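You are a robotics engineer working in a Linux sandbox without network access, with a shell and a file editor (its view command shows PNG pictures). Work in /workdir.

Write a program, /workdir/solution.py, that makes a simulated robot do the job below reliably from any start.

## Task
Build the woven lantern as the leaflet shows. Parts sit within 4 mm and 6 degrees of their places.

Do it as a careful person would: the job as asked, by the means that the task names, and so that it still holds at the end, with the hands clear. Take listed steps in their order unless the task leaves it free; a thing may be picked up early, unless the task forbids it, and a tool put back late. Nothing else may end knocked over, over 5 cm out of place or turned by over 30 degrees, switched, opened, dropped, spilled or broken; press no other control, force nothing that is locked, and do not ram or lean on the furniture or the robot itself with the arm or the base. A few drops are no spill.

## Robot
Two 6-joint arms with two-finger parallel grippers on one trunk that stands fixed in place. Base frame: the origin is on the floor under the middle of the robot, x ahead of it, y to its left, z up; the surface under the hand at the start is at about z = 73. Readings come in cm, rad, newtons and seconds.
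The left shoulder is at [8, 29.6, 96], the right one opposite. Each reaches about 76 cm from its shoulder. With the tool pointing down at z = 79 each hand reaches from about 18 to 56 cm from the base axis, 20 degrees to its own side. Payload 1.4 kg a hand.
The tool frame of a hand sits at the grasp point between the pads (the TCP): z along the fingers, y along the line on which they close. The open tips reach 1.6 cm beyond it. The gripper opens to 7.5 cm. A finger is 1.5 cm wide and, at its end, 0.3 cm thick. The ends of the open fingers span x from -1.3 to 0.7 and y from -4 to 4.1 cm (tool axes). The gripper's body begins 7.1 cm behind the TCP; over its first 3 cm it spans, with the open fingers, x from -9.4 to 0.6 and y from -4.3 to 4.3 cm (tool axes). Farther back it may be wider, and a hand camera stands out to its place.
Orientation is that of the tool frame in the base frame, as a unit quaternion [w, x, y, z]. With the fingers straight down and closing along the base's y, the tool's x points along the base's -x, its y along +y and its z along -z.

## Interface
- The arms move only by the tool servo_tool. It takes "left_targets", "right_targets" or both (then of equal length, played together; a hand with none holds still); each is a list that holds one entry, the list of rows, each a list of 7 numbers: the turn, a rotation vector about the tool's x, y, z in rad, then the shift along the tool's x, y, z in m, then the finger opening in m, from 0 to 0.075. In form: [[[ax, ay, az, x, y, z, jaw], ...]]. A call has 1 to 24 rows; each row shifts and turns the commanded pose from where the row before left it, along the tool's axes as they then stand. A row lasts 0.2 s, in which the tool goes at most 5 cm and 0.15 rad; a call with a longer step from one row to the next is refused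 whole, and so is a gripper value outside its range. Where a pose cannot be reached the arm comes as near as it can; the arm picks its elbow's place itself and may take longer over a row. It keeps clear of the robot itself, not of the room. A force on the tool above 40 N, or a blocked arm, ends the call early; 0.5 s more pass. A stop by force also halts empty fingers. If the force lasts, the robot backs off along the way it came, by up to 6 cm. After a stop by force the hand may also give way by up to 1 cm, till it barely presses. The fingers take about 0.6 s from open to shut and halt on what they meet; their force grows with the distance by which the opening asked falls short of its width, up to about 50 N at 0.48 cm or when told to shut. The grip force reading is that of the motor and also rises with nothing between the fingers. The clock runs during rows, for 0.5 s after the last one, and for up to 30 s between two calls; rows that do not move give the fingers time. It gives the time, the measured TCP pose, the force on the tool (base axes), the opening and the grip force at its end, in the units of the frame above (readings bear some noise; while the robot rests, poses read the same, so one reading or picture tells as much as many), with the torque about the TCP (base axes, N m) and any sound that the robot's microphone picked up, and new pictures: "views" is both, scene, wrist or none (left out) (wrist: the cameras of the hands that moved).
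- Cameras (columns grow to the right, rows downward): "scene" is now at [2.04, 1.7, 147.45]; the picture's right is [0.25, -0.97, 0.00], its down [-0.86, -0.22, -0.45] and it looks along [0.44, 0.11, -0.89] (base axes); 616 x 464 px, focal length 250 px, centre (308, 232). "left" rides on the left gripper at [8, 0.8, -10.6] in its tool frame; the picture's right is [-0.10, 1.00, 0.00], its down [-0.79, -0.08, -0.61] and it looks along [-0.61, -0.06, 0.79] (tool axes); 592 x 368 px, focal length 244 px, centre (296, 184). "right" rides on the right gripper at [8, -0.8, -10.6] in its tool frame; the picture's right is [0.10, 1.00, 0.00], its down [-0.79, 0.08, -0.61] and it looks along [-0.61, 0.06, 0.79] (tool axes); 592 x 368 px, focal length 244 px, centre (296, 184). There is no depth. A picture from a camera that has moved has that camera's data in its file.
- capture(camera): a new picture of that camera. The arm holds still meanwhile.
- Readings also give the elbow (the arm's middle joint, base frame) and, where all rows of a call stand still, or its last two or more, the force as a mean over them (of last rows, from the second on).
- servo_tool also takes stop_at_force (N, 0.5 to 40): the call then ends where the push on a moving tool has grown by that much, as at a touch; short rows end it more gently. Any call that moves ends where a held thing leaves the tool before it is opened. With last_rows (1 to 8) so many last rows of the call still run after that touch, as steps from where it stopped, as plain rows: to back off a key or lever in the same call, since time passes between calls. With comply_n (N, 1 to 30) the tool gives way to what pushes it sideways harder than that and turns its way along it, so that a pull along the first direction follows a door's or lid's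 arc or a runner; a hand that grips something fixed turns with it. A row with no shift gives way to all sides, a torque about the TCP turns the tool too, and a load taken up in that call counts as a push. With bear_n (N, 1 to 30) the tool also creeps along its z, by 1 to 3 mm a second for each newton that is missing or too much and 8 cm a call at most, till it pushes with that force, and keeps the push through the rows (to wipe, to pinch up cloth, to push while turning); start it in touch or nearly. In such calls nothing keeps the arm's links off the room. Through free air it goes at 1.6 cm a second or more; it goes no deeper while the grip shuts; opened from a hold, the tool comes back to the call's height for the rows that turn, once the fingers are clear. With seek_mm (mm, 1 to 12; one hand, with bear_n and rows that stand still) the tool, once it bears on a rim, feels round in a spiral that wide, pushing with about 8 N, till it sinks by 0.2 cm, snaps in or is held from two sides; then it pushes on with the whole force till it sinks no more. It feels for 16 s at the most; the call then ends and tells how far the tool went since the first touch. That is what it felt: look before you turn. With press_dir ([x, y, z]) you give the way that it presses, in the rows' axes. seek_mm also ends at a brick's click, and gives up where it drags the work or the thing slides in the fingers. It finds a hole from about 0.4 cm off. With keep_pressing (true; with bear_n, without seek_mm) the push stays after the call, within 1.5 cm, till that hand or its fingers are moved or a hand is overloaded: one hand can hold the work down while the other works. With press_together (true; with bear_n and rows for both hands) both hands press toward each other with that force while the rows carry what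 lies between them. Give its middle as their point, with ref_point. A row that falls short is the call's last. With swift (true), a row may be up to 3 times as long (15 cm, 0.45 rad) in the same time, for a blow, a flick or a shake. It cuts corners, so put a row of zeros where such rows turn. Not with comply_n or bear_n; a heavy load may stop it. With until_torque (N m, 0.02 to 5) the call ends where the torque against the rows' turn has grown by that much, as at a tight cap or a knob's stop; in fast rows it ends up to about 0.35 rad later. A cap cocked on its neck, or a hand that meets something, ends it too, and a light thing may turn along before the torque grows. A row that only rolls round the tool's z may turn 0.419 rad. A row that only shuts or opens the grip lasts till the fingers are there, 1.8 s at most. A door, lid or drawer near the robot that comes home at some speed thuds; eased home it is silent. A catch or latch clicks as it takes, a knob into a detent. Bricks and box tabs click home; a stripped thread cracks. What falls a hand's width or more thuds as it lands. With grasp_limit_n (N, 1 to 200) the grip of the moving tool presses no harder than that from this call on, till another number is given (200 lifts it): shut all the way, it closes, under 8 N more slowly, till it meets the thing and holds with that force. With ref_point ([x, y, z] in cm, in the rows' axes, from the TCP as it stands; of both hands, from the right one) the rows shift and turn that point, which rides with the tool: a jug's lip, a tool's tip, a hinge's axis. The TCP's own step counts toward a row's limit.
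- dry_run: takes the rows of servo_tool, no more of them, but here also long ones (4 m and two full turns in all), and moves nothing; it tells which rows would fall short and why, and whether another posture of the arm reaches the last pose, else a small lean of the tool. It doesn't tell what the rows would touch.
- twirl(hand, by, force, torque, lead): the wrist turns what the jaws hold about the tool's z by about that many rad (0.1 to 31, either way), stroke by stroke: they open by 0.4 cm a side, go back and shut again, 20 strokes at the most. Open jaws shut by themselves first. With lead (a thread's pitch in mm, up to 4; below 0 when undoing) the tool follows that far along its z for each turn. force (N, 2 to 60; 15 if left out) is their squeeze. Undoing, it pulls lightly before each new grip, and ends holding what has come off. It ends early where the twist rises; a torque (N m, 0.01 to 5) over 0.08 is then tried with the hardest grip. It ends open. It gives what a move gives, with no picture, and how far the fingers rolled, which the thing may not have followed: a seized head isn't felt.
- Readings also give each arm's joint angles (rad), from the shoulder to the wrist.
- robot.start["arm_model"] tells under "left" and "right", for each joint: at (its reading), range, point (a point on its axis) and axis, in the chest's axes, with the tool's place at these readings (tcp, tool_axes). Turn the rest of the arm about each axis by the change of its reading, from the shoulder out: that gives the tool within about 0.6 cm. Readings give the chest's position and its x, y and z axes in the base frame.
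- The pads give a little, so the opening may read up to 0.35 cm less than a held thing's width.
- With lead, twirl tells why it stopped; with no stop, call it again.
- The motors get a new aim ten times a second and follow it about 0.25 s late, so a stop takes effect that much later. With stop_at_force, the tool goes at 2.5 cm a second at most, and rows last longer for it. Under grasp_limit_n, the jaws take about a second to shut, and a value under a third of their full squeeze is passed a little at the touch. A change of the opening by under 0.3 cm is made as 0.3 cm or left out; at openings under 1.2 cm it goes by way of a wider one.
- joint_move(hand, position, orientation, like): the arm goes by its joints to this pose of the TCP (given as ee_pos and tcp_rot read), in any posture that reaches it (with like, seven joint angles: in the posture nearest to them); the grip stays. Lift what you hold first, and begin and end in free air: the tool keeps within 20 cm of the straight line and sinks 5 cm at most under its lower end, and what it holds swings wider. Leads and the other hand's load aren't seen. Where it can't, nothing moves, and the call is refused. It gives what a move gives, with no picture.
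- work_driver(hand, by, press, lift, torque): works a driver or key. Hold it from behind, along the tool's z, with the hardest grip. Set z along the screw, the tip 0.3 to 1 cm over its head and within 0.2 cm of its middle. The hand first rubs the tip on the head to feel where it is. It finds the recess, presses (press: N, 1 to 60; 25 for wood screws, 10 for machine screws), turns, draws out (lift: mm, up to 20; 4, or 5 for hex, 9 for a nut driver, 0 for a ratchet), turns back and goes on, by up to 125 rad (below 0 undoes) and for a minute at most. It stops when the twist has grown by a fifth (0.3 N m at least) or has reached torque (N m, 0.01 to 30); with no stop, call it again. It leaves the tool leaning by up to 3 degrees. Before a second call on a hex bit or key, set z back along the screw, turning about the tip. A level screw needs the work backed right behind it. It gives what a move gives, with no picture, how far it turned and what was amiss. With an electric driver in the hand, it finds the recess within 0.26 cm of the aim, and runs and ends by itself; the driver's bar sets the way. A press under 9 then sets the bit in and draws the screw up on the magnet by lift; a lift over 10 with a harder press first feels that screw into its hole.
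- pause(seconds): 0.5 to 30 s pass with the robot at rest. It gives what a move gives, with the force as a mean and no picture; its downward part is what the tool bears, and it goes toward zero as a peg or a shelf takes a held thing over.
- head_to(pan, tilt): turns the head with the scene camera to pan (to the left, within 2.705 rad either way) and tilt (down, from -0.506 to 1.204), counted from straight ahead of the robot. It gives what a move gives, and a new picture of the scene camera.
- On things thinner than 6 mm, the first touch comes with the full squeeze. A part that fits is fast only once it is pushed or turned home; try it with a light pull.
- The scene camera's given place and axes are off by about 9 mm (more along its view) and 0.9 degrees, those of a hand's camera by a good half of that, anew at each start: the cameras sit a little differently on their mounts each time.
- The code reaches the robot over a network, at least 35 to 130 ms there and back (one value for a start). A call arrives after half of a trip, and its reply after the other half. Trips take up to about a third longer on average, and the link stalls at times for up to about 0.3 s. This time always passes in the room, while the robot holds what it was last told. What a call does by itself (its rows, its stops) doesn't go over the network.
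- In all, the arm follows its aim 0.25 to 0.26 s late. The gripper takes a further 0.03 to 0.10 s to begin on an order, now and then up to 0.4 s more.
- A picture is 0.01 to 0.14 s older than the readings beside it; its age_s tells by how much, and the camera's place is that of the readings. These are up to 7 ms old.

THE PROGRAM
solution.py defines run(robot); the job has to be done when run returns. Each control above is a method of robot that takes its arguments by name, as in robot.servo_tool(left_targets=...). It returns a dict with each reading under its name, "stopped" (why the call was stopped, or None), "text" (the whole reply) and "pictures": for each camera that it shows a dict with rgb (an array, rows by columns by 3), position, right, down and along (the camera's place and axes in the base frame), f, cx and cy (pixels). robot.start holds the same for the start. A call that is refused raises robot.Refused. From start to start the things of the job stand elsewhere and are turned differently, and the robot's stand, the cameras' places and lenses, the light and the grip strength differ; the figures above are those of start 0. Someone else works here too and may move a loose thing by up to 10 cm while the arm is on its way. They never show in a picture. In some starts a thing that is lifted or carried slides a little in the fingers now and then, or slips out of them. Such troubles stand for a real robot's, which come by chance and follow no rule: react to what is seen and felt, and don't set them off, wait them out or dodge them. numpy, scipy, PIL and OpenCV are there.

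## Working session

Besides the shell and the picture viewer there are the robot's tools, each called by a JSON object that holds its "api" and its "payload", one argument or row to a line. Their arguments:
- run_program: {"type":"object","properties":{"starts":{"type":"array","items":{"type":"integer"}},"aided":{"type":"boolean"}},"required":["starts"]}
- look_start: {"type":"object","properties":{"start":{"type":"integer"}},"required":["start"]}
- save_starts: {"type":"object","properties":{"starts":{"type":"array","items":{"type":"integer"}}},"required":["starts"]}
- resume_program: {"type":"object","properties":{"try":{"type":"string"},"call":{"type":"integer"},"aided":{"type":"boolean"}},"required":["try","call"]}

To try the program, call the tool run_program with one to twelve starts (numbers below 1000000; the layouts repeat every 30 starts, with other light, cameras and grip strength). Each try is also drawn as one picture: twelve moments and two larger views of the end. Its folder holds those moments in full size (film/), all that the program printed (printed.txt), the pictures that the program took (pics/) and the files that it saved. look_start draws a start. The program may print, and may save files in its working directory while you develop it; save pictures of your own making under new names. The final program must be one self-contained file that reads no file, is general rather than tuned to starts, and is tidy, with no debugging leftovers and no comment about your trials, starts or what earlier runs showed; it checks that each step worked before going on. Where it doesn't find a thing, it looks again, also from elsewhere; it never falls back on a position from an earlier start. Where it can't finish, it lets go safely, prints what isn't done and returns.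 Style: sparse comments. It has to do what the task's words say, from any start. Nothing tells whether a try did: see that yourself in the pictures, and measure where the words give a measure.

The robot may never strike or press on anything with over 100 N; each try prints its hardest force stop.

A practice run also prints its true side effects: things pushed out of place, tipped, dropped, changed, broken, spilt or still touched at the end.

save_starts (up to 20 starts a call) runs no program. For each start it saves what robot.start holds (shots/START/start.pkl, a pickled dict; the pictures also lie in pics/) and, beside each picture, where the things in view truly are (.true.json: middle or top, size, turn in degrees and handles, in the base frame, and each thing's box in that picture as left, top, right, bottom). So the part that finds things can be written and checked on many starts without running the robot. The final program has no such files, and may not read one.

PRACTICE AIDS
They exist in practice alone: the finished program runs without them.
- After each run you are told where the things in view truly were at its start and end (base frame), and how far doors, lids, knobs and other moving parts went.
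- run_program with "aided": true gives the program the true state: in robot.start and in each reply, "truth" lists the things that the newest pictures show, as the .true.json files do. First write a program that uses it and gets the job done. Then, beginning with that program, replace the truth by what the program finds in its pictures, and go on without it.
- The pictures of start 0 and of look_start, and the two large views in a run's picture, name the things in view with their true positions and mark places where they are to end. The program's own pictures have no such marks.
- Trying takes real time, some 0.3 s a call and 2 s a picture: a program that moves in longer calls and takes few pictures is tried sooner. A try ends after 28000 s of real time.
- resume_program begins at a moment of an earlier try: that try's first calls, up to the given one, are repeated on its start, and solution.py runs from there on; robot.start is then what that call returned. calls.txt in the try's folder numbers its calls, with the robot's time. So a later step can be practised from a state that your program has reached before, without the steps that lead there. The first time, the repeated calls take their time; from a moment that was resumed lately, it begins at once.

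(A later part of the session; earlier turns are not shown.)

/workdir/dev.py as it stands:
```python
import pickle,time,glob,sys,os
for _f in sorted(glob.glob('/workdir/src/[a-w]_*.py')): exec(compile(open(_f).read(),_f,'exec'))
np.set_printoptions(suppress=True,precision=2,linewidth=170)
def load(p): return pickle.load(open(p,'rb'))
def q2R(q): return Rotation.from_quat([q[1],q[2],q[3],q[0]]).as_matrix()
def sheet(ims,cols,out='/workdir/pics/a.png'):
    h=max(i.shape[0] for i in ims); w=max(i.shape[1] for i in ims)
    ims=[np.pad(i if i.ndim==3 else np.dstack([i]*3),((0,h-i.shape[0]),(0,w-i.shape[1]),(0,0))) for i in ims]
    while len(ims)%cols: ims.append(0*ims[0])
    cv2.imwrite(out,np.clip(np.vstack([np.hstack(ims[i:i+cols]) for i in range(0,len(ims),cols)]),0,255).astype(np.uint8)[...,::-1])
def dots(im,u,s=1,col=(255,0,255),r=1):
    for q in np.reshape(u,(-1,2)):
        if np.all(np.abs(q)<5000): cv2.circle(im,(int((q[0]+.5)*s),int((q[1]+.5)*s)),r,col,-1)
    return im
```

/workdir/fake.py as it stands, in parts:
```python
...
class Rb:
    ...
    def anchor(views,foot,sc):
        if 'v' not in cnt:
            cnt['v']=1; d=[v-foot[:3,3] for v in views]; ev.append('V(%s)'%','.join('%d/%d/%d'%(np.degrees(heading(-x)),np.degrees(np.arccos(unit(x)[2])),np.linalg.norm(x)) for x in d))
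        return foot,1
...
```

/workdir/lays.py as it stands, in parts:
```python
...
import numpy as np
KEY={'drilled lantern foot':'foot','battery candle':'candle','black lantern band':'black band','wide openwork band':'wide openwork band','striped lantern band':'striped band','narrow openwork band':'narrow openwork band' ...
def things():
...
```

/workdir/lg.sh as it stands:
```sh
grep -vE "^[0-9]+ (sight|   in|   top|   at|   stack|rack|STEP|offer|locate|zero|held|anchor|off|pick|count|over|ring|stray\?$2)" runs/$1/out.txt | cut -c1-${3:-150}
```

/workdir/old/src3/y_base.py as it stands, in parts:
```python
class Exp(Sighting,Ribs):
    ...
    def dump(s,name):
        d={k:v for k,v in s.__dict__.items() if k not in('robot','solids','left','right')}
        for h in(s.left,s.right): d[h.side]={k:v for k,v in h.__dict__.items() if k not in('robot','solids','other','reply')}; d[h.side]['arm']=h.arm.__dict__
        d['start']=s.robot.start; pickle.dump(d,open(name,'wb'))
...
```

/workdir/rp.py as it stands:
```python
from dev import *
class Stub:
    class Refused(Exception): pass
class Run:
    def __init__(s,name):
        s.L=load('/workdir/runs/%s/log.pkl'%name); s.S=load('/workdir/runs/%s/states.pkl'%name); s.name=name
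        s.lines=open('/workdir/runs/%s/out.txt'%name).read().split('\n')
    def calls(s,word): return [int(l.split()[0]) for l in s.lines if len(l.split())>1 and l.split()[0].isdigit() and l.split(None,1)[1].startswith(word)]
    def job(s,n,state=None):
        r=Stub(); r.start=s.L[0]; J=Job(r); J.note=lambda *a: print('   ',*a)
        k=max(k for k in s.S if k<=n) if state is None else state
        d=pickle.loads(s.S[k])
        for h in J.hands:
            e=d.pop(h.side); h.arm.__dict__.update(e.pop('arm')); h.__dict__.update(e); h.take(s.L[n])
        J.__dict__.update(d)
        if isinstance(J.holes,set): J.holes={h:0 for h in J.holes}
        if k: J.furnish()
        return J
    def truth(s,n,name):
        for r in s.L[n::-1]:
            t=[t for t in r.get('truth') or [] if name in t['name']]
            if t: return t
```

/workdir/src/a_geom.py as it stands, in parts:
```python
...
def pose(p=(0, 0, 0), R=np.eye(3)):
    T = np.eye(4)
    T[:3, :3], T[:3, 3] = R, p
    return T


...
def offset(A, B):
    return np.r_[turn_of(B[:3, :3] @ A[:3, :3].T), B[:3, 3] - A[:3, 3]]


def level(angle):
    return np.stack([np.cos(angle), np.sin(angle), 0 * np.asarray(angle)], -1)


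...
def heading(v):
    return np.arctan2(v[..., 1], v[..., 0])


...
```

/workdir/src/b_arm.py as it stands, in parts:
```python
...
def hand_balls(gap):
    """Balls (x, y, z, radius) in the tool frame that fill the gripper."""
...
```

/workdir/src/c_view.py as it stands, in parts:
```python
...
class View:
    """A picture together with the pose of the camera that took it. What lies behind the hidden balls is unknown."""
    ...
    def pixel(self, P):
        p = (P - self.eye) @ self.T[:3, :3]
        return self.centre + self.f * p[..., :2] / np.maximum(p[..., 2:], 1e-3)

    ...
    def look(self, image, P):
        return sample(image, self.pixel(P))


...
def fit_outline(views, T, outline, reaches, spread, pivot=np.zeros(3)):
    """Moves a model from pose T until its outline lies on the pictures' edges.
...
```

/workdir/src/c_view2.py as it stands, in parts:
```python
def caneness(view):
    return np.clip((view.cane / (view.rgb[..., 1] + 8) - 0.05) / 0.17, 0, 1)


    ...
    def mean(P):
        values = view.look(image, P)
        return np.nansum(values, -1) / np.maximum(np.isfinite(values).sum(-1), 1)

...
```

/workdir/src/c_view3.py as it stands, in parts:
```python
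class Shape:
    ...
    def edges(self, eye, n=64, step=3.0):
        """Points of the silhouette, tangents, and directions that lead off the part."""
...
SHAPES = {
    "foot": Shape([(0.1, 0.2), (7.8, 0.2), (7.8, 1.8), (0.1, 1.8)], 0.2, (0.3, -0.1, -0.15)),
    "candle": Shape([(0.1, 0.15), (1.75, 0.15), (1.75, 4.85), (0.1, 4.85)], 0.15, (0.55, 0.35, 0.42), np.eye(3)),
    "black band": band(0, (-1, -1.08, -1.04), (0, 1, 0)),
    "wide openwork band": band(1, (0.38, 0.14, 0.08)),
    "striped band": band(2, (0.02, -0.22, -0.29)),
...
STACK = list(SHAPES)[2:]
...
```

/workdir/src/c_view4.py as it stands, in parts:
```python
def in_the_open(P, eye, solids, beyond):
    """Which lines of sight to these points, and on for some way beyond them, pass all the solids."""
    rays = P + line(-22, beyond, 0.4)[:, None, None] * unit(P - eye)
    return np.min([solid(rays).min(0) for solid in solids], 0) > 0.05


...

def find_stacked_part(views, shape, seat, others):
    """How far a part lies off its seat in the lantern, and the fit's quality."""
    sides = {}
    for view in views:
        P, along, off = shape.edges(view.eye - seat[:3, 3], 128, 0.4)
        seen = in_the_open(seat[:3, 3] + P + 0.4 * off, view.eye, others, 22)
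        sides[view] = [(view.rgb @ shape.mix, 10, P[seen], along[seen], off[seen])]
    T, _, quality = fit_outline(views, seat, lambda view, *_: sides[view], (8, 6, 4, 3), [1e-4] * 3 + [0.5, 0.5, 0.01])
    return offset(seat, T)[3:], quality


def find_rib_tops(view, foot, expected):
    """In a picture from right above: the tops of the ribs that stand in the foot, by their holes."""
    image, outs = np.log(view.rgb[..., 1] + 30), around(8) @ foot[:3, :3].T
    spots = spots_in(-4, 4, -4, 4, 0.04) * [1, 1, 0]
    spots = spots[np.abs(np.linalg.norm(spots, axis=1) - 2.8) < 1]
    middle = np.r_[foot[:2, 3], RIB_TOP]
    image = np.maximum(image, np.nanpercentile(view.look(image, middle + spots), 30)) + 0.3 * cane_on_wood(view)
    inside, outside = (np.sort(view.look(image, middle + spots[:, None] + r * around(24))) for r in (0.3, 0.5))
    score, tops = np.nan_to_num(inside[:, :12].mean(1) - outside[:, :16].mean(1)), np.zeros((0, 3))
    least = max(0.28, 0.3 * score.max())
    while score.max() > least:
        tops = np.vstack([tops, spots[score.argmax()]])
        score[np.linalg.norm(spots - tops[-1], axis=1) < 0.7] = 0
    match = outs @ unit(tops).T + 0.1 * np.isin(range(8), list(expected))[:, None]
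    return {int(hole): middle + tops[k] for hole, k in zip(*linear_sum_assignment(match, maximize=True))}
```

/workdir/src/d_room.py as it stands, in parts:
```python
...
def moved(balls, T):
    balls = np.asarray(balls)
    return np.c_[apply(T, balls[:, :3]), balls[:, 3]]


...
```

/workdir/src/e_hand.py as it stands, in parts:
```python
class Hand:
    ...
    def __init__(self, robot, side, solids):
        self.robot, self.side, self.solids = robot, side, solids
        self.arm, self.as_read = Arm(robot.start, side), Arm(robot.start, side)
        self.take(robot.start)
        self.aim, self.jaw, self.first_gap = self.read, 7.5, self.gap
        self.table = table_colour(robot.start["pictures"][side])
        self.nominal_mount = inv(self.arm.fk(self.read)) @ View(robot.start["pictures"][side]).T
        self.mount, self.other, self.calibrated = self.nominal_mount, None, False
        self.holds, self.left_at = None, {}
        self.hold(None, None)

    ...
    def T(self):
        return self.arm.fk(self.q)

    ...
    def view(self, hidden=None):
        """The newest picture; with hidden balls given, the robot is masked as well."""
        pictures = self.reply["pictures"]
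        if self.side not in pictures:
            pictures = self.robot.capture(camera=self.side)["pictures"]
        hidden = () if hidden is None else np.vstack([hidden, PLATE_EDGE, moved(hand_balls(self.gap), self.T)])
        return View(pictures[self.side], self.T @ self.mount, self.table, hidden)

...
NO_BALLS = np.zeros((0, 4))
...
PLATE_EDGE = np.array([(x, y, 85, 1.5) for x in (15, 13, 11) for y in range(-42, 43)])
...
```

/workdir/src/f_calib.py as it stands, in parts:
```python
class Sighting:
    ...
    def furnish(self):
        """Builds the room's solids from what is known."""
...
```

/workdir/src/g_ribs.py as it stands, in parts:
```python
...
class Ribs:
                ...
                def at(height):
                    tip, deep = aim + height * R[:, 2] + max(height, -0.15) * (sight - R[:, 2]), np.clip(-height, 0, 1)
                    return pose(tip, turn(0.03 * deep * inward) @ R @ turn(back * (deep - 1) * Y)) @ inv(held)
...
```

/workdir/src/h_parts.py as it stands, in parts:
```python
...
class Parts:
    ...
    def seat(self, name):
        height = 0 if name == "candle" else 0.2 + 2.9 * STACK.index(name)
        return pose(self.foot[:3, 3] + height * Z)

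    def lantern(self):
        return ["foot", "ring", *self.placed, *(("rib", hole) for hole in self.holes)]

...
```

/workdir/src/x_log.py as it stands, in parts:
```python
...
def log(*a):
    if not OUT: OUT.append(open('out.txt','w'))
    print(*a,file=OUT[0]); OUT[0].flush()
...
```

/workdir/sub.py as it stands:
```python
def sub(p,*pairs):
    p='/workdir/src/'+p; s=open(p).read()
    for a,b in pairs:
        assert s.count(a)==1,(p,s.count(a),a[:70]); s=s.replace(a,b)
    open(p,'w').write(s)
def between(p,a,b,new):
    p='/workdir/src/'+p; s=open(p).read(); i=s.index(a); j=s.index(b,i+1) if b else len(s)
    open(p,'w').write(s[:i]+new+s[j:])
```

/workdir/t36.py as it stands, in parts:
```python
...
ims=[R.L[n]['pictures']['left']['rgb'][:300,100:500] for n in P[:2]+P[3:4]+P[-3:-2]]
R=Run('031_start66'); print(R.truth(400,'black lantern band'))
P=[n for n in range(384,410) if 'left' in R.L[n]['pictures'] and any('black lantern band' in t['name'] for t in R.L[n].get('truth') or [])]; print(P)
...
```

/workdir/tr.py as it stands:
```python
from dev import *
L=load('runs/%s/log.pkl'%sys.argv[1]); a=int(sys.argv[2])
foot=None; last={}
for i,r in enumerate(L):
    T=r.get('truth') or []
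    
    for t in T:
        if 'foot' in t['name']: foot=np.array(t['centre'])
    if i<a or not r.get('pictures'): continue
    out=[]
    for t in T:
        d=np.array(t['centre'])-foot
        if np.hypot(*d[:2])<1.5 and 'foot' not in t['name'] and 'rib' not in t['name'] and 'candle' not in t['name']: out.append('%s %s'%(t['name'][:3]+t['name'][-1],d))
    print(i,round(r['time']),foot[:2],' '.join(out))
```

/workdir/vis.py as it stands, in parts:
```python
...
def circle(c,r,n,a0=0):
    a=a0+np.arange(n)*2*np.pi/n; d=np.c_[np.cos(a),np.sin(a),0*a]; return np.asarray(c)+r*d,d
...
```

```bash
cd /workdir && bash lg.sh 037_start113 | cut -c1-150; grep -E "count|stack" runs/037_start113/out.txt | cut -c1-120 | tail -40; python3 tr.py 037_start113 400 | tail -2 | cut -c1-250
```

```text
9 bearings [51.79  8.15 75.  ] [ 48.26 -18.15  76.45] [-0.61 -1.45  0.  ] ['candle', 'crown', 'narrow openwork band', 'wide openwork band', 'striped b
30 candle [0.13 0.23 0.15] 0.83
385 TROUBLE add_ring Trouble('the black band is not under the hand')
389 survey {'crown': array([32.4, -8.8]), 'narrow openwork band': array([56., 46.]), 'wide openwork band': array([55.6, 27.6]), 'striped band': array(
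390 foot [-0.   -0.01  0.    0.07 -0.03 -0.22] 0.6830357142857143
401 slide black band 9.4
416 slide wide openwork band 7.8
423 push wide openwork band [-0.56 -0.83] 0.15 0.92
440 set down right striped band [ 30. -22.  73.]
454 slide striped band 5.6
463 push striped band [ 0.15 -0.99] 0.15 0.94
478 slide narrow openwork band 3.6
489 push narrow openwork band [ 0.18 -0.98] 0.15 0.94
505 slide red band 1.8
514 push narrow openwork band [ 0.27 -0.96] 0.15 0.81
523 push red band [-0.06 -1.  ] 0.15 0.93
533 straighten 0 -1 0.0 1.84
542 straighten 1 -1 0.0 1.85
552 straighten 4 1 0.0 1.95
566 straighten 5 1 0.0 1.85
578 straighten 0 -1 0.3 1.77
591 straighten 1 -1 0.3 1.94
606 straighten 0 1 0.0 1.43
620 straighten 0 1 0.3 1.78
640 slide crown 0.2
648 push crown [-0.68 -0.73] 0.15 1.03
656 push crown [-0.68 -0.74] 0.41 1.03
497    stack striped band [ 0.13 -0.15] 0.68
497    stack narrow openwork band [0.03 0.02] 0.38
514    stack black band [-0.2   0.07] 0.67
514    stack wide openwork band [ 0.04 -0.04] 0.96
514    stack striped band [ 0.11 -0.17] 0.72
514    stack narrow openwork band [ 0.1  -0.36] 0.46
514    stack red band [-0.02 -0.51] 0.95
523    stack black band [-0.23  0.24] 0.69
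523    stack wide openwork band [ 0.05 -0.01] 0.94
523    stack striped band [ 0.1 -0.1] 0.84
523    stack narrow openwork band [ 0.1  -0.25] 0.65
523    stack red band [-0.02 -0.4 ] 0.95
532    stack black band [-0.2   0.02] 0.65
532    stack wide openwork band [ 0.07 -0.04] 0.93
532    stack striped band [ 0.14 -0.16] 0.72
532    stack narrow openwork band [ 0.13 -0.2 ] 0.51
532    stack red band [ 0.07 -0.19] 0.97
533 count [0, 1, 2, 3, 4, 5, 6, 7] [-0.79 -0.4  -0.19 -0.1   0.46  0.78  0.12  0.16]
578 count [0, 1, 2, 3, 4, 5, 6, 7] [-0.74 -0.3  -0.21 -0.06  0.25 -0.06  0.1   0.15]
606 count [0, 1, 2, 3, 4, 5, 6, 7] [ 0.66 -0.   -0.23 -0.02  0.3  -0.07  0.09  0.02]
620 count [0, 1, 2, 3, 4, 5, 6, 7] [ 0.41 -0.04 -0.22  0.    0.31 -0.1   0.11  0.06]
634 count [0, 1, 2, 3, 4, 5, 6, 7] [-0.42 -0.   -0.24  0.04  0.33 -0.1   0.09  0.03]
648    stack black band [-0.21 -0.  ] 0.65
648    stack wide openwork band [ 0.06 -0.04] 0.95
648    stack striped band [ 0.13 -0.15] 0.73
648    stack narrow openwork band [ 0.11 -0.2 ] 0.51
648    stack red band [ 0.06 -0.19] 0.74
648    stack crown [-0.31 -0.33] 0.82
656    stack black band [-0.2   0.06] 0.52
656    stack wide openwork band [ 0.06 -0.05] 0.94
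656    stack striped band [ 0.12 -0.16] 0.71
656    stack narrow openwork band [ 0.09 -0.18] 0.52
656    stack red band [ 0.04 -0.2 ] 0.74
656    stack crown [-0.3  -0.32] 0.79
664    stack black band [-0.22  0.04] 0.66
664    stack wide openwork band [ 0.08 -0.05] 0.95
664    stack striped band [ 0.14 -0.17] 0.76
664    stack narrow openwork band [ 0.12 -0.23] 0.53
664    stack red band [ 0.12 -0.19] 0.8
664    stack crown [ 0.  -0.1] 0.73
663 1336 [51.6  8.2] blad [-0.1  0.   2.1] widd [0.1 0.  5. ] strd [ 0.2 -0.1  7.9] nard [ 0.2 -0.2 10.8] redd [ 0.1 -0.1 13.7] blan [ 0.   0.  16.5]
664 1342 [51.6  8.2] blad [-0.1  0.   2.1] widd [0.1 0.  5. ] strd [ 0.2 -0.1  7.9] nard [ 0.2 -0.2 10.8] redd [ 0.1 -0.1 13.7] blan [ 0.   0.  16.5]
```

```bash
cd /workdir && sed -n 1,62p src/c_view3.py; cat > q.py <<'E'
from rp import *
np.set_printoptions(precision=2,suppress=True,linewidth=200)
R=Run('037_start100')
ns=[n for n in range(414,418) if 'left' in R.L[n]['pictures']]; print(ns)
views=[]
for n in ns:
    J=R.job(n,402); views.append(J.left.view(NO_BALLS))
J.placed.append('narrow openwork band'); J.at.pop('narrow openwork band',0); J.furnish()
foot,q=anchor(views,J.foot,[J.solids[n] for n in J.placed]); J.foot=foot; J.furnish()
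name='narrow openwork band'; shape=SHAPES[name]; seat=J.seat(name); others=[J.solids[o] for o in J.lantern() if o!=name]
print(find_stacked_part(views,shape,seat,others))
ims=[]
for v,n in zip(views,ns):
    P,along,off=shape.edges(v.eye-seat[:3,3],128,0.4)
    seen=in_the_open(seat[:3,3]+P+0.4*off,v.eye,others,22)
    u=v.pixel(seat[:3,3]+P[seen]+[-.2,-.5,0]); c=v.pixel(seat[:3,3]).astype(int)
    im=R.L[n]['pictures']['left']['rgb']; x0,y0=max(c[0]-90,0),max(c[1]-90,0)
    big=cv2.resize(im[y0:y0+170,x0:x0+180],None,fx=4,fy=4,interpolation=cv2.INTER_CUBIC)
    for p in u: cv2.circle(big,tuple(((p-[x0,y0]+.5)*4).astype(int).tolist()),1,(255,0,255),-1)
    ims.append(big); print(seen.sum())
sheet(ims,2)
E
python3 q.py
```

```text
class Shape:
    """A round part: all that lies within `skin` of its profile, a chain of (radius, height) points.

    Its tint is its colour against the table's, on a log scale; the mix of colours rises at its edge.
    """

    def __init__(self, profile, skin, tint, mix=(-1, 1, 0)):
        self.profile, self.skin, self.tint, self.mix = np.array(profile, float), skin, tint, np.float32(mix)
        self.radius, self.height = self.profile.max(0) + skin

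    def hoops(self, step):
        return np.vstack([line(a, b, step)[:-1] for a, b in zip(self.profile, self.profile[1:])] + [self.profile[-1]])

    def distance(self, P):
        flat = np.stack([np.linalg.norm(P[..., :2], axis=-1), P[..., 2]], -1)
        return np.min([rod(a, b, self.skin)(flat) for a, b in zip(self.profile, self.profile[1:])], 0)

    def solid(self, T):
        return lambda P: self.distance(apply(inv(T), P))

    def balls(self, T):
        P = np.vstack([z * Z + r * around(int(5 * r) + 1) for r, z in self.hoops(2.5)])
        return np.c_[apply(T, P), np.full(len(P), self.skin + 0.1)]

    def edges(self, eye, n=64, step=3.0):
        """Points of the silhouette, tangents, and directions that lead off the part."""
        r, z = self.hoops(min(step, self.radius / 2)).T[..., None, None]
        centres = (r * around(n) + z * Z).reshape(-1, 3)
        along, ray = np.cross(Z, centres), unit(centres - eye)
        off = unit(np.cross(along, ray) + 1e-9)
        P, along, ray, off = (np.r_[a, b] for a, b in ((centres, centres), (along, along), (ray, ray), (off, -off)))
        P = P + self.skin * off
        depths = line(-2 * self.radius - 2, 2 * self.radius + 2, 0.3)[:, None, None]
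        seen = self.distance(P + depths * ray).min(0) > -0.015
        seen &= self.distance(P + 0.25 * off + depths * ray).min(0) > 0.15
        return P[seen], unit(along[seen] + 1e-9), off[seen]

    def outline(self, view, eye, reach):
        yield (view.rgb @ self.mix, 10, *self.edges(eye))

    def template(self, eye):
        """Points that lie just inside the silhouette, and points just outside it."""
        P, _, off = self.edges(eye, 32)
        return P - (0.7 if self.profile[-1, 0] < 1 else 0.3) * off, P + 0.7 * off


def band(k, *looks):
    return Shape([(6.93 - 0.513 * k, 0.26), (6.52 - 0.513 * k, 2.64)], 0.255, *looks)


SHAPES = {
    "foot": Shape([(0.1, 0.2), (7.8, 0.2), (7.8, 1.8), (0.1, 1.8)], 0.2, (0.3, -0.1, -0.15)),
    "candle": Shape([(0.1, 0.15), (1.75, 0.15), (1.75, 4.85), (0.1, 4.85)], 0.15, (0.55, 0.35, 0.42), np.eye(3)),
    "black band": band(0, (-1, -1.08, -1.04), (0, 1, 0)),
    "wide openwork band": band(1, (0.38, 0.14, 0.08)),
    "striped band": band(2, (0.02, -0.22, -0.29)),
    "narrow openwork band": band(3, (0.35, 0.1, 0.04)),
    "red band": band(4, (0.06, -0.68, -0.67)),
    "crown": Shape([(4.38, 0.27), (4.1, 1.8), (3.4, 2.35), (0.1, 2.43)], 0.27, (-0.8, -0.95, -0.88), (0, 1, 0)),
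}
STACK = list(SHAPES)[2:]

[416, 417]
(array([-0.18, -0.36, -0.01]), np.float64(0.2679425837320574))
107
102
```

View /workdir/pics/a.png

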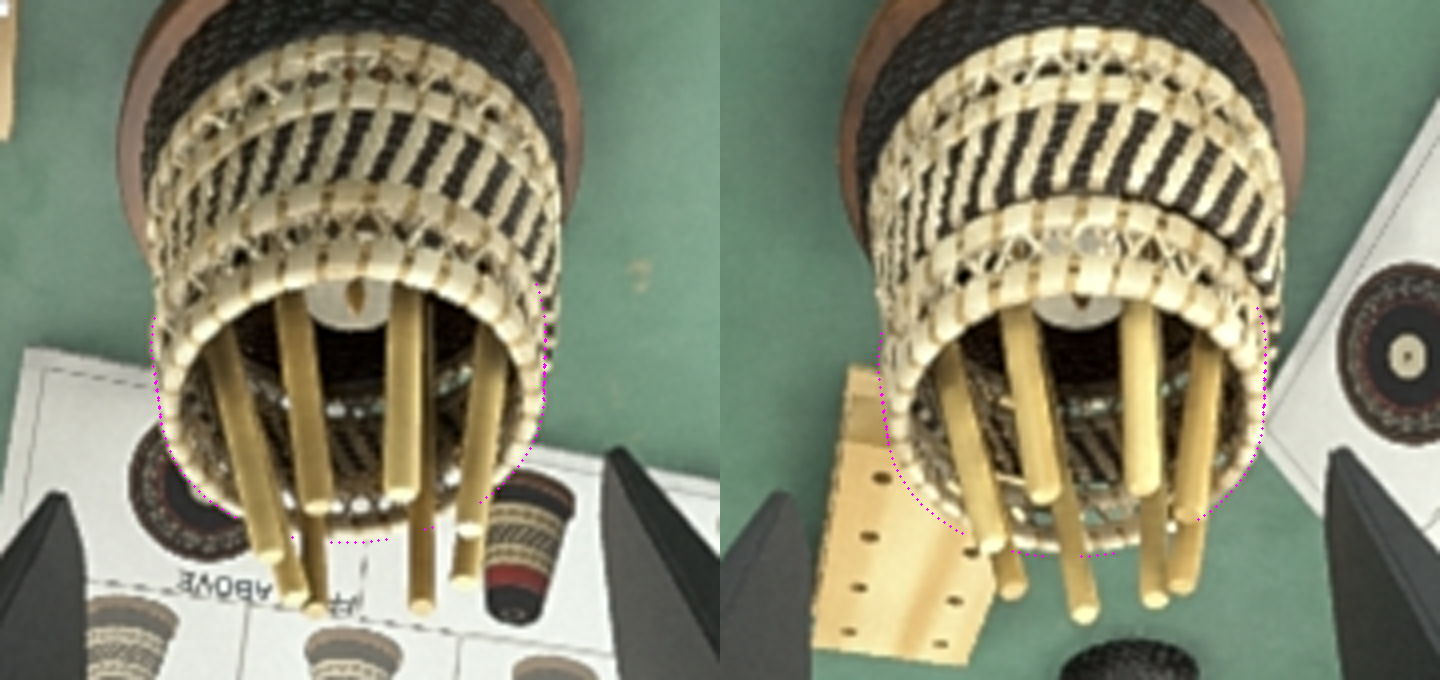

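```bash
cd /workdir && cat > t63.py <<'E'
# builds stack.pkl: lantern view pairs with truth
from rp import *
import glob,os
S=[]
TN={'black band':'black lantern band','wide openwork band':'wide openwork band','striped band':'striped lantern band','narrow openwork band':'narrow openwork band','red band':'red lantern band','crown':'black lantern crown'}
for d in sorted(glob.glob('runs/0[2-9]*')):
    if not os.path.exists(d+'/states.pkl') or not os.path.exists(d+'/log.pkl'): continue
    R=Run(d[5:])
    if not R.L[0].get('truth'): continue
    for n in R.calls('anchor'):
        ns=[k for k in range(n,n-6,-1) if 'left' in R.L[k]['pictures']][:2][::-1]
        try: Js=[R.job(k,max(s for s in R.S if s<=ns[0])) for k in ns]
        except Exception as e: print(d,n,repr(e)); continue
        J=Js[0]; f=np.array(R.truth(n,'foot')[0]['centre']); tr={}
        for k,name in enumerate(STACK):
            t=R.truth(n,TN[name])
            if not t: break
            o=np.array(t[0]['centre'])-f
            if np.hypot(*o[:2])>1.5 or abs(o[2]-(2.1+2.9*k))>0.5: break
            tr[name]=o*[1,1,0]
        S.append(dict(name=d[5:8]+d[14:]+':%d'%n,pics=[R.L[k]['pictures']['left'] for k in ns],Ts=[j.left.T@j.left.mount for j in Js],
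            hid=[np.vstack([PLATE_EDGE,moved(hand_balls(j.left.gap),j.left.T)]) for j in Js],table=J.left.table,foot=J.foot,holes=dict(J.holes),truth=tr))
pickle.dump(S,open('stack.pkl','wb')); print(len(S),np.bincount([len(s['truth']) for s in S]))
E
python3 t63.py
cat > t64.py <<'E'
from dev import *
np.set_printoptions(precision=2,suppress=True,linewidth=200)
import collections
class L(Sighting,Ribs,Parts): pass
def setup(s):
    J=L(); J.foot=s['foot']; J.holes=s['holes']; J.placed=['candle']+list(s['truth']); J.solids={}; J.at={}; J.slots=[]; J.rack=J.leaflet=pose([99,99,70]); J.furnish()
    views=[View(p,T,s['table'],h) for p,T,h in zip(s['pics'],s['Ts'],s['hid'])]
    J.foot,q=anchor(views,J.foot,[J.solids[n] for n in J.placed]); J.furnish()
    return J,views,q
if __name__=='__main__':
  res=collections.defaultdict(list)
  for s in load('stack.pkl'):
    J,views,q=setup(s); k=len(s['truth'])
    if q<0.2 or len(J.holes)<8: continue
    for i,name in enumerate(STACK[:k+1]):
        if len(sys.argv)>1 and i<k-1: continue
        off,quality=find_stacked_part(views,SHAPES[name],J.seat(name),[J.solids[o] for o in J.lantern() if o!=name])
        res[i,'absent' if i==k else 'top' if i==k-1 else 'under'].append((quality,np.linalg.norm((off-s['truth'].get(name,off))[:2]),s['name']))
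  for key in sorted(res):
    q,e,n=zip(*res[key]); print(STACK[key[0]][:7],key[1],len(q),'q',np.percentile(q,[0,10,50,100]),'err',np.percentile(e,[50,90,100]),n[np.argmax(q) if key[1]=='absent' else np.argmin(q)],n[np.argmax(e)])
E
time python3 t64.py
```

```text
145 [17 10 31 24 33 12 18]
black b absent 13 q [0.16 0.2  0.25 0.29] err [0. 0. 0.] 03166:386 0245:258
black b top 10 q [0.62 0.65 0.72 0.8 ] err [0.2  0.32 0.32] 0245:300 02648:371
black b under 118 q [0.32 0.43 0.54 0.85] err [0.31 0.65 0.92] 036104:392 02959:327
wide op absent 10 q [0.2  0.24 0.27 0.37] err [0. 0. 0.] 02783:407 0245:300
wide op top 31 q [0.36 0.43 0.78 0.94] err [0.06 0.13 0.18] 02959:799 02959:599
wide op under 87 q [0.46 0.56 0.83 0.96] err [0.07 0.18 0.51] 02639:466 02639:466
striped absent 31 q [0.22 0.31 0.37 0.6 ] err [0. 0. 0.] 02959:334 0245:314
striped top 24 q [0.51 0.6  0.8  0.93] err [0.06 0.09 0.12] 037113:463 0245:329
striped under 63 q [0.49 0.57 0.76 0.95] err [0.07 0.15 0.23] 02959:855 02648:444
narrow  absent 24 q [0.11 0.15 0.23 0.29] err [0. 0. 0.] 02744:382 0245:329
narrow  top 33 q [0.23 0.24 0.46 0.82] err [0.08 0.23 0.28] 037100:426 037113:497
narrow  under 30 q [0.39 0.45 0.53 0.78] err [0.11 0.24 0.32] 02959:865 02959:807
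red ban absent 33 q [0.12 0.13 0.17 0.3 ] err [0. 0. 0.] 02744:395 0245:355
red ban top 12 q [0.93 0.93 0.95 0.98] err [0.07 0.11 0.12] 036104:461 037113:523
red ban under 18 q [0.69 0.69 0.75 0.84] err [0.07 0.1  0.12] 03050:410 037113:656
crown absent 12 q [0.12 0.13 0.21 0.29] err [0. 0. 0.] 0245:396 0245:396
crown top 18 q [0.33 0.36 0.61 0.92] err [0.07 0.18 0.36] 02959:841 02959:857
real	1m35.104s
user	1m34.759s
sys	0m0.516s
```

```bash
cd /workdir && cat > t65.py <<'E'
from t64 import *
def bare(views,shape,seat,f):
    out=[]
    for v in views:
        a=heading(v.eye-seat[:3,3])+np.linspace(-0.9,0.9,60)
        z=np.linspace(0.9,2.2,6)[:,None,None]; r=np.interp(z,*shape.profile.T[::-1])
        out.append(np.nanmean(v.look(f(v),seat[:3,3]+r*level(a)+z*Z)))
    return max(out)
def yel(t): return lambda v:np.clip((v.tint@np.float32([0,1,-1])-t)/0.1,0,1)*(v.red>50)
F=[cane_on_wood,caneness,yel(.15),yel(.25),yel(.35)]
res=collections.defaultdict(list)
for s in load('stack.pkl'):
    k=len(s['truth']); foot=s['foot']
    views=[View(p,T,s['table'],h) for p,T,h in zip(s['pics'],s['Ts'],s['hid'])]
    if len(s['holes'])<8: continue
    for i,name in enumerate(STACK[:k+1]):
        if i<k-1: continue
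        res[i,i==k].append([bare(views,SHAPES[name],pose(foot[:3,3]+(0.2+2.9*i)*Z),f) for f in F])
for i in range(6): print(STACK[i][:7],'present max',np.max(res[i,False],0),'absent min',np.min(res[i,True],0))
E
python3 t65.py
```

```text
black b present max [0.05 0.04 0.   0.   0.  ] absent min [0.17 0.24 0.23 0.11 0.04]
wide op present max [0.58 0.23 0.2  0.12 0.07] absent min [0.22 0.23 0.22 0.1  0.03]
striped present max [0.52 0.21 0.13 0.05 0.02] absent min [0.29 0.06 0.02 0.   0.  ]
narrow  present max [0.55 0.25 0.19 0.09 0.05] absent min [0.38 0.58 0.33 0.24 0.11]
red ban present max [0.   0.25 0.22 0.04 0.02] absent min [0.53 0.68 0.48 0.34 0.13]
crown present max [0.02 0.02 0.   0.   0.  ] absent min [0.63 0.72 0.59 0.4  0.19]
```

```bash
cd /workdir && cat > q.py <<'E'
from t64 import *
S=load('stack.pkl'); ims=[]; seen=collections.Counter()
for s in S:
    k=len(s['truth'])
    if k>3 or len(s['holes'])<8: continue
    key=(k,s['name'].split(':')[0]); 
    if key in seen or sum(kk[0]==k for kk in seen)>=5: continue
    seen[key]=1
    v=View(s['pics'][1],s['Ts'][1],s['table']); c=v.pixel(s['foot'][:3,3]+5*Z).astype(int); x0,y0=max(c[0]-70,0),max(c[1]-65,0)
    ims.append((k,cv2.resize(s['pics'][1]['rgb'][y0:y0+130,x0:x0+140],None,fx=2,fy=2,interpolation=cv2.INTER_CUBIC)))
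ims.sort(key=lambda a:a[0]); sheet([i for _,i in ims],5)
E
python3 q.py
```

```text
(no output)
```

View /workdir/pics/a.png

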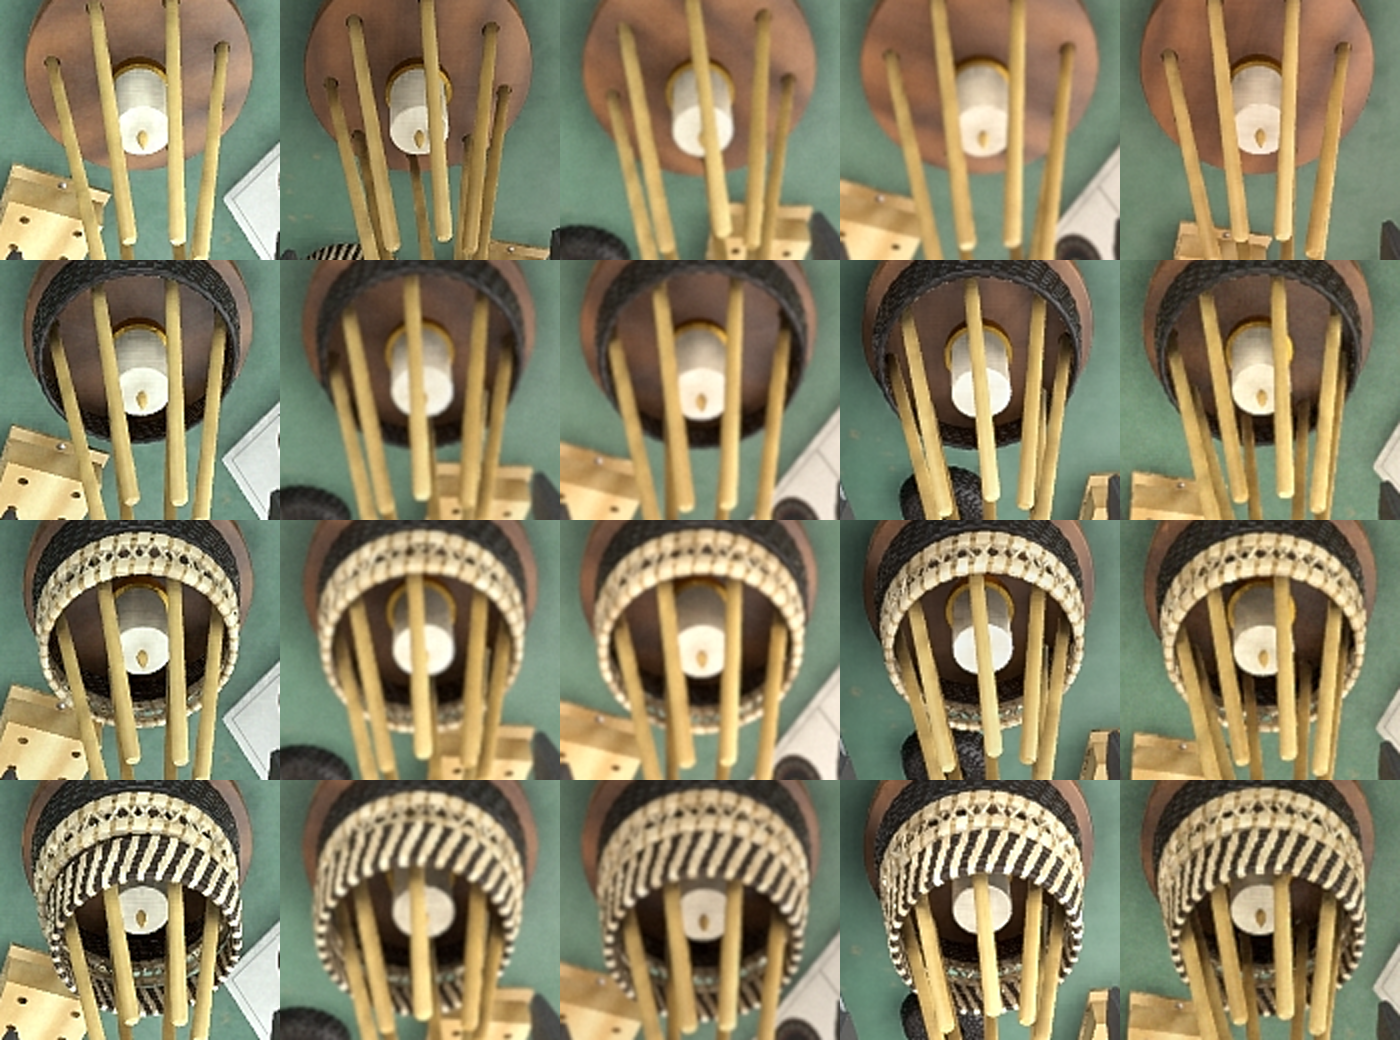

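```bash
cd /workdir && cat > t65.py <<'E'
from t64 import *
def uneven(views,shape,seat,zs,w,span=1.0):
    out=[]
    for v in views:
        a=heading(v.eye-seat[:3,3])+np.arange(-span,span,0.02)
        z=np.linspace(*zs,6)[:,None,None]; r=np.interp(z,*shape.profile.T[::-1])+0.1
        g=np.nanmean(v.look(v.rgb[...,1],seat[:3,3]+r*level(a)+z*Z),0)
        g=np.convolve(g,np.ones(w)/w,'valid')
        out.append(np.nanstd(np.log(g+20)))
    return np.mean(out)
F=[((1.2,2.4),6),((1.2,2.4),10),((1.6,2.6),10),((1.0,2.6),10),((1.0,2.6),14),((1.6,2.6),14)]
res=collections.defaultdict(list)
for s in load('stack.pkl'):
    k=len(s['truth']); foot=s['foot']
    views=[View(p,T,s['table'],h) for p,T,h in zip(s['pics'],s['Ts'],s['hid'])]
    if len(s['holes'])<8: continue
    for i,name in enumerate(STACK[:k+1]):
        if i<k-1: continue
        res[i,i==k].append([uneven(views,SHAPES[name],pose(foot[:3,3]+(0.2+2.9*i)*Z),*f) for f in F])
for i in range(6): print(STACK[i][:7],'present max',np.max(res[i,False],0),'absent min',np.min(res[i,True],0))
E
python3 t65.py 2>&1 | grep -v Warn
```

```text
black b present max [0.14 0.14 0.13 0.14 0.13 0.12] absent min [0.08 0.07 0.07 0.07 0.06 0.06]
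wide op present max [0.14 0.12 0.1  0.09 0.09 0.1 ] absent min [0.17 0.15 0.15 0.14 0.12 0.13]
striped present max [0.13 0.08 0.08 0.07 0.08 0.09] absent min [0.1  0.05 0.06 0.05 0.05 0.06]
narrow  present max [0.11 0.1  0.11 0.08 0.08 0.11] absent min [0.35 0.27 0.31 0.26 0.2  0.26]
red ban present max [0.13 0.13 0.14 0.13 0.12 0.13] absent min [0.33 0.28 0.26 0.27 0.2  0.21]
crown present max [0.17 0.16 0.17 0.16 0.15 0.16] absent min [0.28 0.23 0.17 0.21 0.16 0.14]
```

```bash
cd /workdir && sed -n 64,148p src/c_view3.py; cat > t65.py <<'E'
from t64 import *
def feats(views,shape,seat,zs=(1.0,2.6),span=1.0):
    out=[]
    for v in views:
        a=heading(v.eye-seat[:3,3])+np.arange(-span,span,0.02)
        z=np.linspace(*zs,8)[:,None,None]; r=np.interp(z,*shape.profile.T[::-1])+0.1
        t=v.look(v.tint,seat[:3,3]+r*level(a)+z*Z)
        g=t[...,1]
        m=np.nanmean(t,(0,1))
        out.append([*(m-shape.tint), np.nanmean(np.abs(np.diff(g[:,::2],axis=1))), np.nanmean(np.abs(np.diff(g,axis=0))), np.nanmean(np.abs(g[2:]-g[:-2])),np.nanstd(np.nanmean(g,0)),np.nanmean(np.nanstd(g,0))])
    return np.mean(out,0)
res=collections.defaultdict(list)
for s in load('stack.pkl'):
    k=len(s['truth']); foot=s['foot']
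    views=[View(p,T,s['table'],h) for p,T,h in zip(s['pics'],s['Ts'],s['hid'])]
    if len(s['holes'])<8: continue
    for i,name in enumerate(STACK[:k+1]):
        if i<k-1: continue
        res[i,i==k].append(feats(views,SHAPES[name],pose(foot[:3,3]+(0.2+2.9*i)*Z)))
for i in range(6):
    for ab in (False,True): print(STACK[i][:7],'absent ' if ab else 'present',np.min(res[i,ab],0),np.max(res[i,ab],0))
E
python3 t65.py 2>&1 | grep -v Warn
```

```text
def spots_in(x0, x1, y0, y1, step):
    return np.mgrid[x0:x1:step, y0:y1:step, TABLE:TABLE + 1].reshape(3, -1).T


def matcher(view, tint):
    """A function that picks the spot where a thing of this tint best fills some points and leaves others bare."""
    def unlike(colour):
        amiss = colour - tint
        return 0.6 * np.maximum(np.abs(amiss.mean(-1)) - 0.12, 0) + 3 * np.maximum(amiss.std(-1) - 0.04, 0)

    in_the_way = view.thing * np.clip(1.5 - 6 * unlike(view.tint), 0.5, 1.5)
    image = np.dstack([np.isfinite(view.thing), view.thing, in_the_way, view.tint])
    image = np.pad(np.nan_to_num(image).astype(np.float32), ((1, 1), (1, 1), (0, 0)))

    def mean(P):
        u = np.clip(view.pixel(P) + 1.5, 0, np.array(image.shape[1::-1]) - 1).astype(int)
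        means = image[u[..., 1], u[..., 0]].mean(1)
        return means[:, 1:] / np.maximum(means[:, :1], 0.01), np.minimum(means[:, 0] / 0.6, 1)

    def best(spots, inside, outside):
        (filled, known), (bare, also_known) = mean(spots[:, None] + inside), mean(spots[:, None] + outside)
        score = (filled[:, 0] - bare[:, 1] - unlike(filled[:, 2:])) * known * also_known
        return score.max(), spots[score.argmax()]

    return best


def find_part(view, shape, near, reach):
    """The pose of a round part that lies close to a pose and leans like it, and how well it matches."""
    best, R, spot = matcher(view, shape.tint), near[:3, :3], near[:3, 3]
    for width in (reach, 1):
        spots = spot + spots_in(-width, width, -width, width, max(0.2, width / 25)) * [1, 1, 0]
        score, spot = best(spots, *(P @ R.T for P in shape.template((view.eye - spot) @ R)))
    T = fit_outline([view], pose(spot, R), shape.outline, (8, 5, 3), [1e-3] * 3 + [1, 1, 0.01])[0]
    T, _, quality = fit_outline([view], T, shape.outline, (3, 2), [0.005] * 3 + [0.3, 0.3, 0.1])
    if shape is SHAPES["candle"]:
        flame = view.look(view.cane / (view.rgb[..., 1] + 8), apply(T, 5.6 * Z + 0.2 * around(6)))
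        quality -= np.clip(0.4 - 2 * np.nan_to_num(flame).max(), 0, 0.6)
    return pose(T[:3, 3], R), (score + quality) / 2


def find_fallen_part(views, shape, near, taken):
    """The same for a part that may have toppled or lie on something; other parts lie at the taken places."""
    guesses, fits = [], [(near, 0)]
    for lean in (0, np.pi / 2) if shape is SHAPES["candle"] else (0, 0.15, 0.35):
        for axis, floor in itertools.product(around(12 if lean else 1), (TABLE, FOOT_TOP + 0.5)):
            guess = pose([*near[:2, 3], floor + shape.radius * np.sin(lean)], turn(lean * axis))
            guesses += [find_part(view, shape, guess, 11) for view in views[-2:]]
    free = lambda T: all(np.linalg.norm((T - other)[:2, 3]) > 3.5 for other in taken)
    for T, _ in sorted(guesses, key=lambda guess: -guess[1] * free(guess[0]))[:10]:
        T = fit_outline(views, T, shape.outline, (12, 8, 5, 3, 2), [0.15] * 3 + [1.5] * 3, shape.height / 2 * Z)[0]
        lean = np.arccos(T[2, 2]) if T[2, 2] < 0.995 else 0
        T[2, 3] = max(T[2, 3], TABLE + shape.radius * np.sin(lean))
        T[:3, :3] = turn(lean * level(heading(T[:3, 2]) + np.pi / 2))
        poses, scores = zip(*(find_part(view, shape, T, 0.2) for view in views))
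        fits.append((poses[np.argmax(scores)], free(T) * np.mean(sorted(scores)[-2:])))
    return max(fits, key=lambda fit: fit[1])


def find_held_part(view, shape, held):
    """A held part's pose in the tool frame, which is the view's frame, and the fit's quality."""
    def fit(reaches, tilt, shift):
        spread = [0.005, 0.012, 0.005, shift, 0.1, shift] if shape.radius < 3 else [tilt] * 3 + [shift] * 3
        return fit_outline([view], held, shape.outline, reaches, spread, shape.height / 2 * Z)[::2]

    near, far = fit((7, 4, 3, 3), 0.015, 0.3), fit((16, 10, 6, 4, 3, 3), 0.1, 1)
    return far if far[1] > near[1] + 0.15 else near


def search_table(view, names):
    """The poses of those parts that are seen; no two are given the same place."""
    matches, tile = [], spots_in(0, 12, 0, 12, 0.4) * [1, 1, 0]
    for name in names:
        best = matcher(view, SHAPES[name].tint)
        for corner in spots_in(14, 74, -54, 78, 12):
            inside, outside = SHAPES[name].template(view.eye - corner - [6, 6, 0])
            if len(inside) > 8:
                matches.append((*best(corner + tile, inside, outside), name))
    found = {}
    for score, spot, name in sorted(matches, key=lambda match: -match[0]):
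        apart = all(np.linalg.norm(spot - T[:3, 3]) > SHAPES[other].radius for other, T in found.items())
        if score > 0.6 and apart and name not in found:
            found[name] = pose(spot)
    return found

black b present [-0.18 -0.35 -0.37  0.1   0.06  0.09  0.13  0.08] [ 0.09 -0.08 -0.1   0.2   0.27  0.26  0.22  0.25]
black b absent  [0.97 0.54 0.33 0.06 0.03 0.05 0.12 0.06] [1.31 0.91 0.72 0.12 0.06 0.1  0.19 0.09]
wide op present [-0.34 -0.4  -0.49  0.11  0.1   0.18  0.1   0.14] [ 0.   -0.07 -0.11  0.31  0.27  0.44  0.21  0.45]
wide op absent  [-0.77 -0.96 -1.16  0.1   0.04  0.08  0.24  0.09] [-0.58 -0.77 -0.82  0.19  0.12  0.22  0.36  0.19]
striped present [-0.35 -0.43 -0.49  0.38  0.16  0.29  0.17  0.29] [0.13 0.06 0.05 0.67 0.35 0.52 0.27 0.57]
striped absent  [-0.43 -0.62 -0.88  0.15  0.1   0.17  0.2   0.18] [0.1  0.03 0.03 0.53 0.22 0.39 0.57 0.41]
narrow  present [-0.29 -0.35 -0.46  0.12  0.13  0.22  0.11  0.17] [ 0.06 -0.   -0.06  0.33  0.32  0.51  0.22  0.44]
narrow  absent  [-0.92 -1.08 -1.37  0.2   0.1   0.19  0.52  0.21] [-0.51 -0.7  -0.87  0.49  0.29  0.48  0.81  0.46]
red ban present [-0.17 -0.58 -0.68  0.08  0.09  0.11  0.13  0.1 ] [ 0.17 -0.23 -0.32  0.23  0.28  0.29  0.19  0.28]
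red ban absent  [-0.73 -0.44 -0.8   0.3   0.16  0.27  0.52  0.26] [-0.29  0.04 -0.33  0.48  0.34  0.46  0.92  0.46]
crown present [-0.24 -0.38 -0.39  0.09  0.28  0.31  0.14  0.3 ] [ 0.01 -0.15 -0.18  0.22  0.72  0.72  0.21  0.74]
crown absent  [ 0.42 -0.01 -0.43  0.19  0.29  0.39  0.35  0.37] [ 0.7   0.32 -0.04  0.39  0.49  0.62  0.49  0.55]
```

```bash
cd /workdir && cat > t65.py <<'E'
from t64 import *
def ribs_seen(views,shape,seat,f,pc,zs=(0.9,2.3),span=1.0):
    out=[]
    for v in views:
        a=heading(v.eye-seat[:3,3])+np.arange(-span,span,0.02)
        z=np.linspace(*zs,8)[:,None,None]; r=np.interp(z,*shape.profile.T[::-1])
        out.append(np.nanmean(v.look(f(v),seat[:3,3]+r*level(a)+z*Z),0))
    return np.nanpercentile(out,pc)
raw=lambda v:v.cane/(v.rgb[...,1]+30)
raw2=lambda v:np.minimum(v.tint@np.float32([0,1,-1]),v.tint[...,1]+0.7)
F=[(caneness,90),(caneness,80),(raw,90),(raw,85),(raw2,90),(raw2,85)]
res=collections.defaultdict(list)
for s in load('stack.pkl'):
    k=len(s['truth']); foot=s['foot']
    views=[View(p,T,s['table'],h) for p,T,h in zip(s['pics'],s['Ts'],s['hid'])]
    if len(s['holes'])<8: continue
    for i,name in enumerate(STACK[:k+1]):
        if i<k-1: continue
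        res[i,i==k].append([ribs_seen(views,SHAPES[name],pose(foot[:3,3]+(0.2+2.9*i)*Z),*f) for f in F])
        if i==k==2: print(s['name'],np.array(res[i,True][-1]))
for i in range(6): print(STACK[i][:7],'present max',np.max(res[i,False],0),'absent min',np.min(res[i,True],0))
E
python3 t65.py 2>&1 | grep -v Warn | awk 'NR%3==0 || /present/'
```

```text
02639:438 [1.   0.95 0.25 0.24 0.29 0.24]
02744:322 [1.   0.95 0.27 0.26 0.28 0.18]
02783:424 [0.99 0.89 0.26 0.23 0.3  0.24]
02950:293 [0.99 0.95 0.25 0.24 0.27 0.24]
02959:310 [0.16 0.1  0.03 0.02 0.07 0.05]
02959:347 [0.14 0.1  0.03 0.02 0.06 0.05]
02959:377 [0.2  0.1  0.04 0.03 0.06 0.05]
02959:790 [0.18 0.12 0.04 0.03 0.07 0.07]
037100:355 [0.98 0.92 0.26 0.25 0.29 0.23]
037113:423 [1.   0.98 0.26 0.24 0.28 0.25]
black b present max [ 0.08  0.05  0.   -0.   -0.24 -0.28] absent min [0.72 0.34 0.15 0.12 0.16 0.15]
wide op present max [0.41 0.36 0.11 0.1  0.15 0.14] absent min [0.92 0.61 0.17 0.15 0.12 0.04]
striped present max [0.42 0.31 0.08 0.07 0.1  0.09] absent min [0.14 0.07 0.02 0.01 0.05 0.04]
narrow  present max [0.43 0.34 0.12 0.1  0.14 0.13] absent min [0.98 0.92 0.2  0.2  0.23 0.16]
red ban present max [ 0.37  0.29  0.07  0.06 -0.04 -0.09] absent min [0.97 0.9  0.22 0.21 0.29 0.24]
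crown present max [ 0.02  0.01 -0.05 -0.05 -0.17 -0.2 ] absent min [0.94 0.87 0.21 0.21 0.24 0.2 ]
```

```bash
cd /workdir && cat > q.py <<'E'
from sub import *
between('c_view4.py','def find_stacked_part','def find_rib_tops','''def find_stacked_part(views, shape, seat, others):
    """How far a part lies off its seat in the lantern, and the fit's quality."""
    sides = {}
    for view in views:
        P, along, off = shape.edges(view.eye - seat[:3, 3], 128, 0.4)
        outer, inner = (in_the_open(seat[:3, 3] + P + 0.4 * off, view.eye, others, beyond) for beyond in (22, 0))
        inner &= (np.sum(P * off * [1, 1, 0], 1) < 0) & (P[:, 2] > 2) & (shape.tint[1] > 0)
        sides[view] = [(image, least, P[seen], along[seen], off[seen])
                       for image, least, seen in ((view.rgb @ shape.mix, 10, outer), (-view.rgb[..., 2], 20, inner))]
    T, _, quality = fit_outline(views, seat, lambda view, *_: sides[view], (8, 6, 4, 3), [1e-4] * 3 + [0.5, 0.5, 0.01])
    return offset(seat, T)[3:], quality


def ribs_show(views, shape, seat):
    """Whether the ribs are seen where the near wall of this part should hide them."""
    z, stripes = np.linspace(0.9, 2.3, 8)[:, None, None], []
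    for view in views:
        wall = np.interp(z, *shape.profile.T[::-1]) * level(heading(view.eye - seat[:3, 3]) + np.arange(-1, 1, 0.02))
        stripes.append(np.nan_to_num(view.look(caneness(view), seat[:3, 3] + wall + z * Z)).mean(0))
    return np.percentile(stripes, 90) > 0.58


''')
E
python3 q.py; cat > q.py <<'E'
from t64 import *
S=[s for s in load('stack.pkl') if not (s['name'].startswith('02959') )]
pickle.dump(S,open('stack.pkl','wb'))
res=collections.defaultdict(list)
for s in S:
    k=len(s['truth']); foot=s['foot']
    views=[View(p,T,s['table'],h) for p,T,h in zip(s['pics'],s['Ts'],s['hid'])]
    for i,name in enumerate(STACK[:k+1]):
        res[i,i==k].append(ribs_show(views,SHAPES[name],pose(foot[:3,3]+(0.2+2.9*i)*Z)))
print({k:(sum(v),len(v)) for k,v in sorted(res.items())})
E
python3 q.py; python3 t64.py 1
```

```text
{(0, False): (np.int64(0), 103), (0, True): (np.int64(14), 17), (1, False): (np.int64(0), 94), (1, True): (np.int64(9), 9), (2, False): (np.int64(0), 76), (2, True): (np.int64(18), 18), (3, False): (np.int64(0), 54), (3, True): (np.int64(22), 22), (4, False): (np.int64(0), 21), (4, True): (np.int64(33), 33), (5, False): (np.int64(0), 9), (5, True): (np.int64(12), 12)}
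black b absent 13 q [0.16 0.2  0.25 0.29] err [0. 0. 0.] 03166:386 0245:258
black b top 9 q [0.62 0.64 0.71 0.79] err [0.21 0.32 0.32] 0245:300 02648:371
wide op absent 9 q [0.16 0.18 0.22 0.3 ] err [0. 0. 0.] 0245:300 0245:300
wide op top 18 q [0.78 0.85 0.91 0.94] err [0.07 0.1  0.1 ] 037100:363 02783:424
striped absent 18 q [0.22 0.3  0.35 0.4 ] err [0. 0. 0.] 036104:392 0245:314
striped top 22 q [0.51 0.6  0.81 0.93] err [0.06 0.09 0.12] 037113:463 0245:329
narrow  absent 22 q [0.13 0.15 0.2  0.27] err [0. 0. 0.] 02744:365 0245:329
narrow  top 33 q [0.44 0.47 0.59 0.85] err [0.07 0.13 0.26] 037100:576 037113:497
red ban absent 33 q [0.12 0.13 0.17 0.3 ] err [0. 0. 0.] 02744:395 0245:355
red ban top 12 q [0.93 0.93 0.95 0.98] err [0.07 0.11 0.12] 036104:461 037113:523
crown absent 12 q [0.12 0.13 0.21 0.29] err [0. 0. 0.] 0245:396 0245:396
crown top 9 q [0.73 0.76 0.81 0.92] err [0.08 0.16 0.17] 037113:664 037113:648
```

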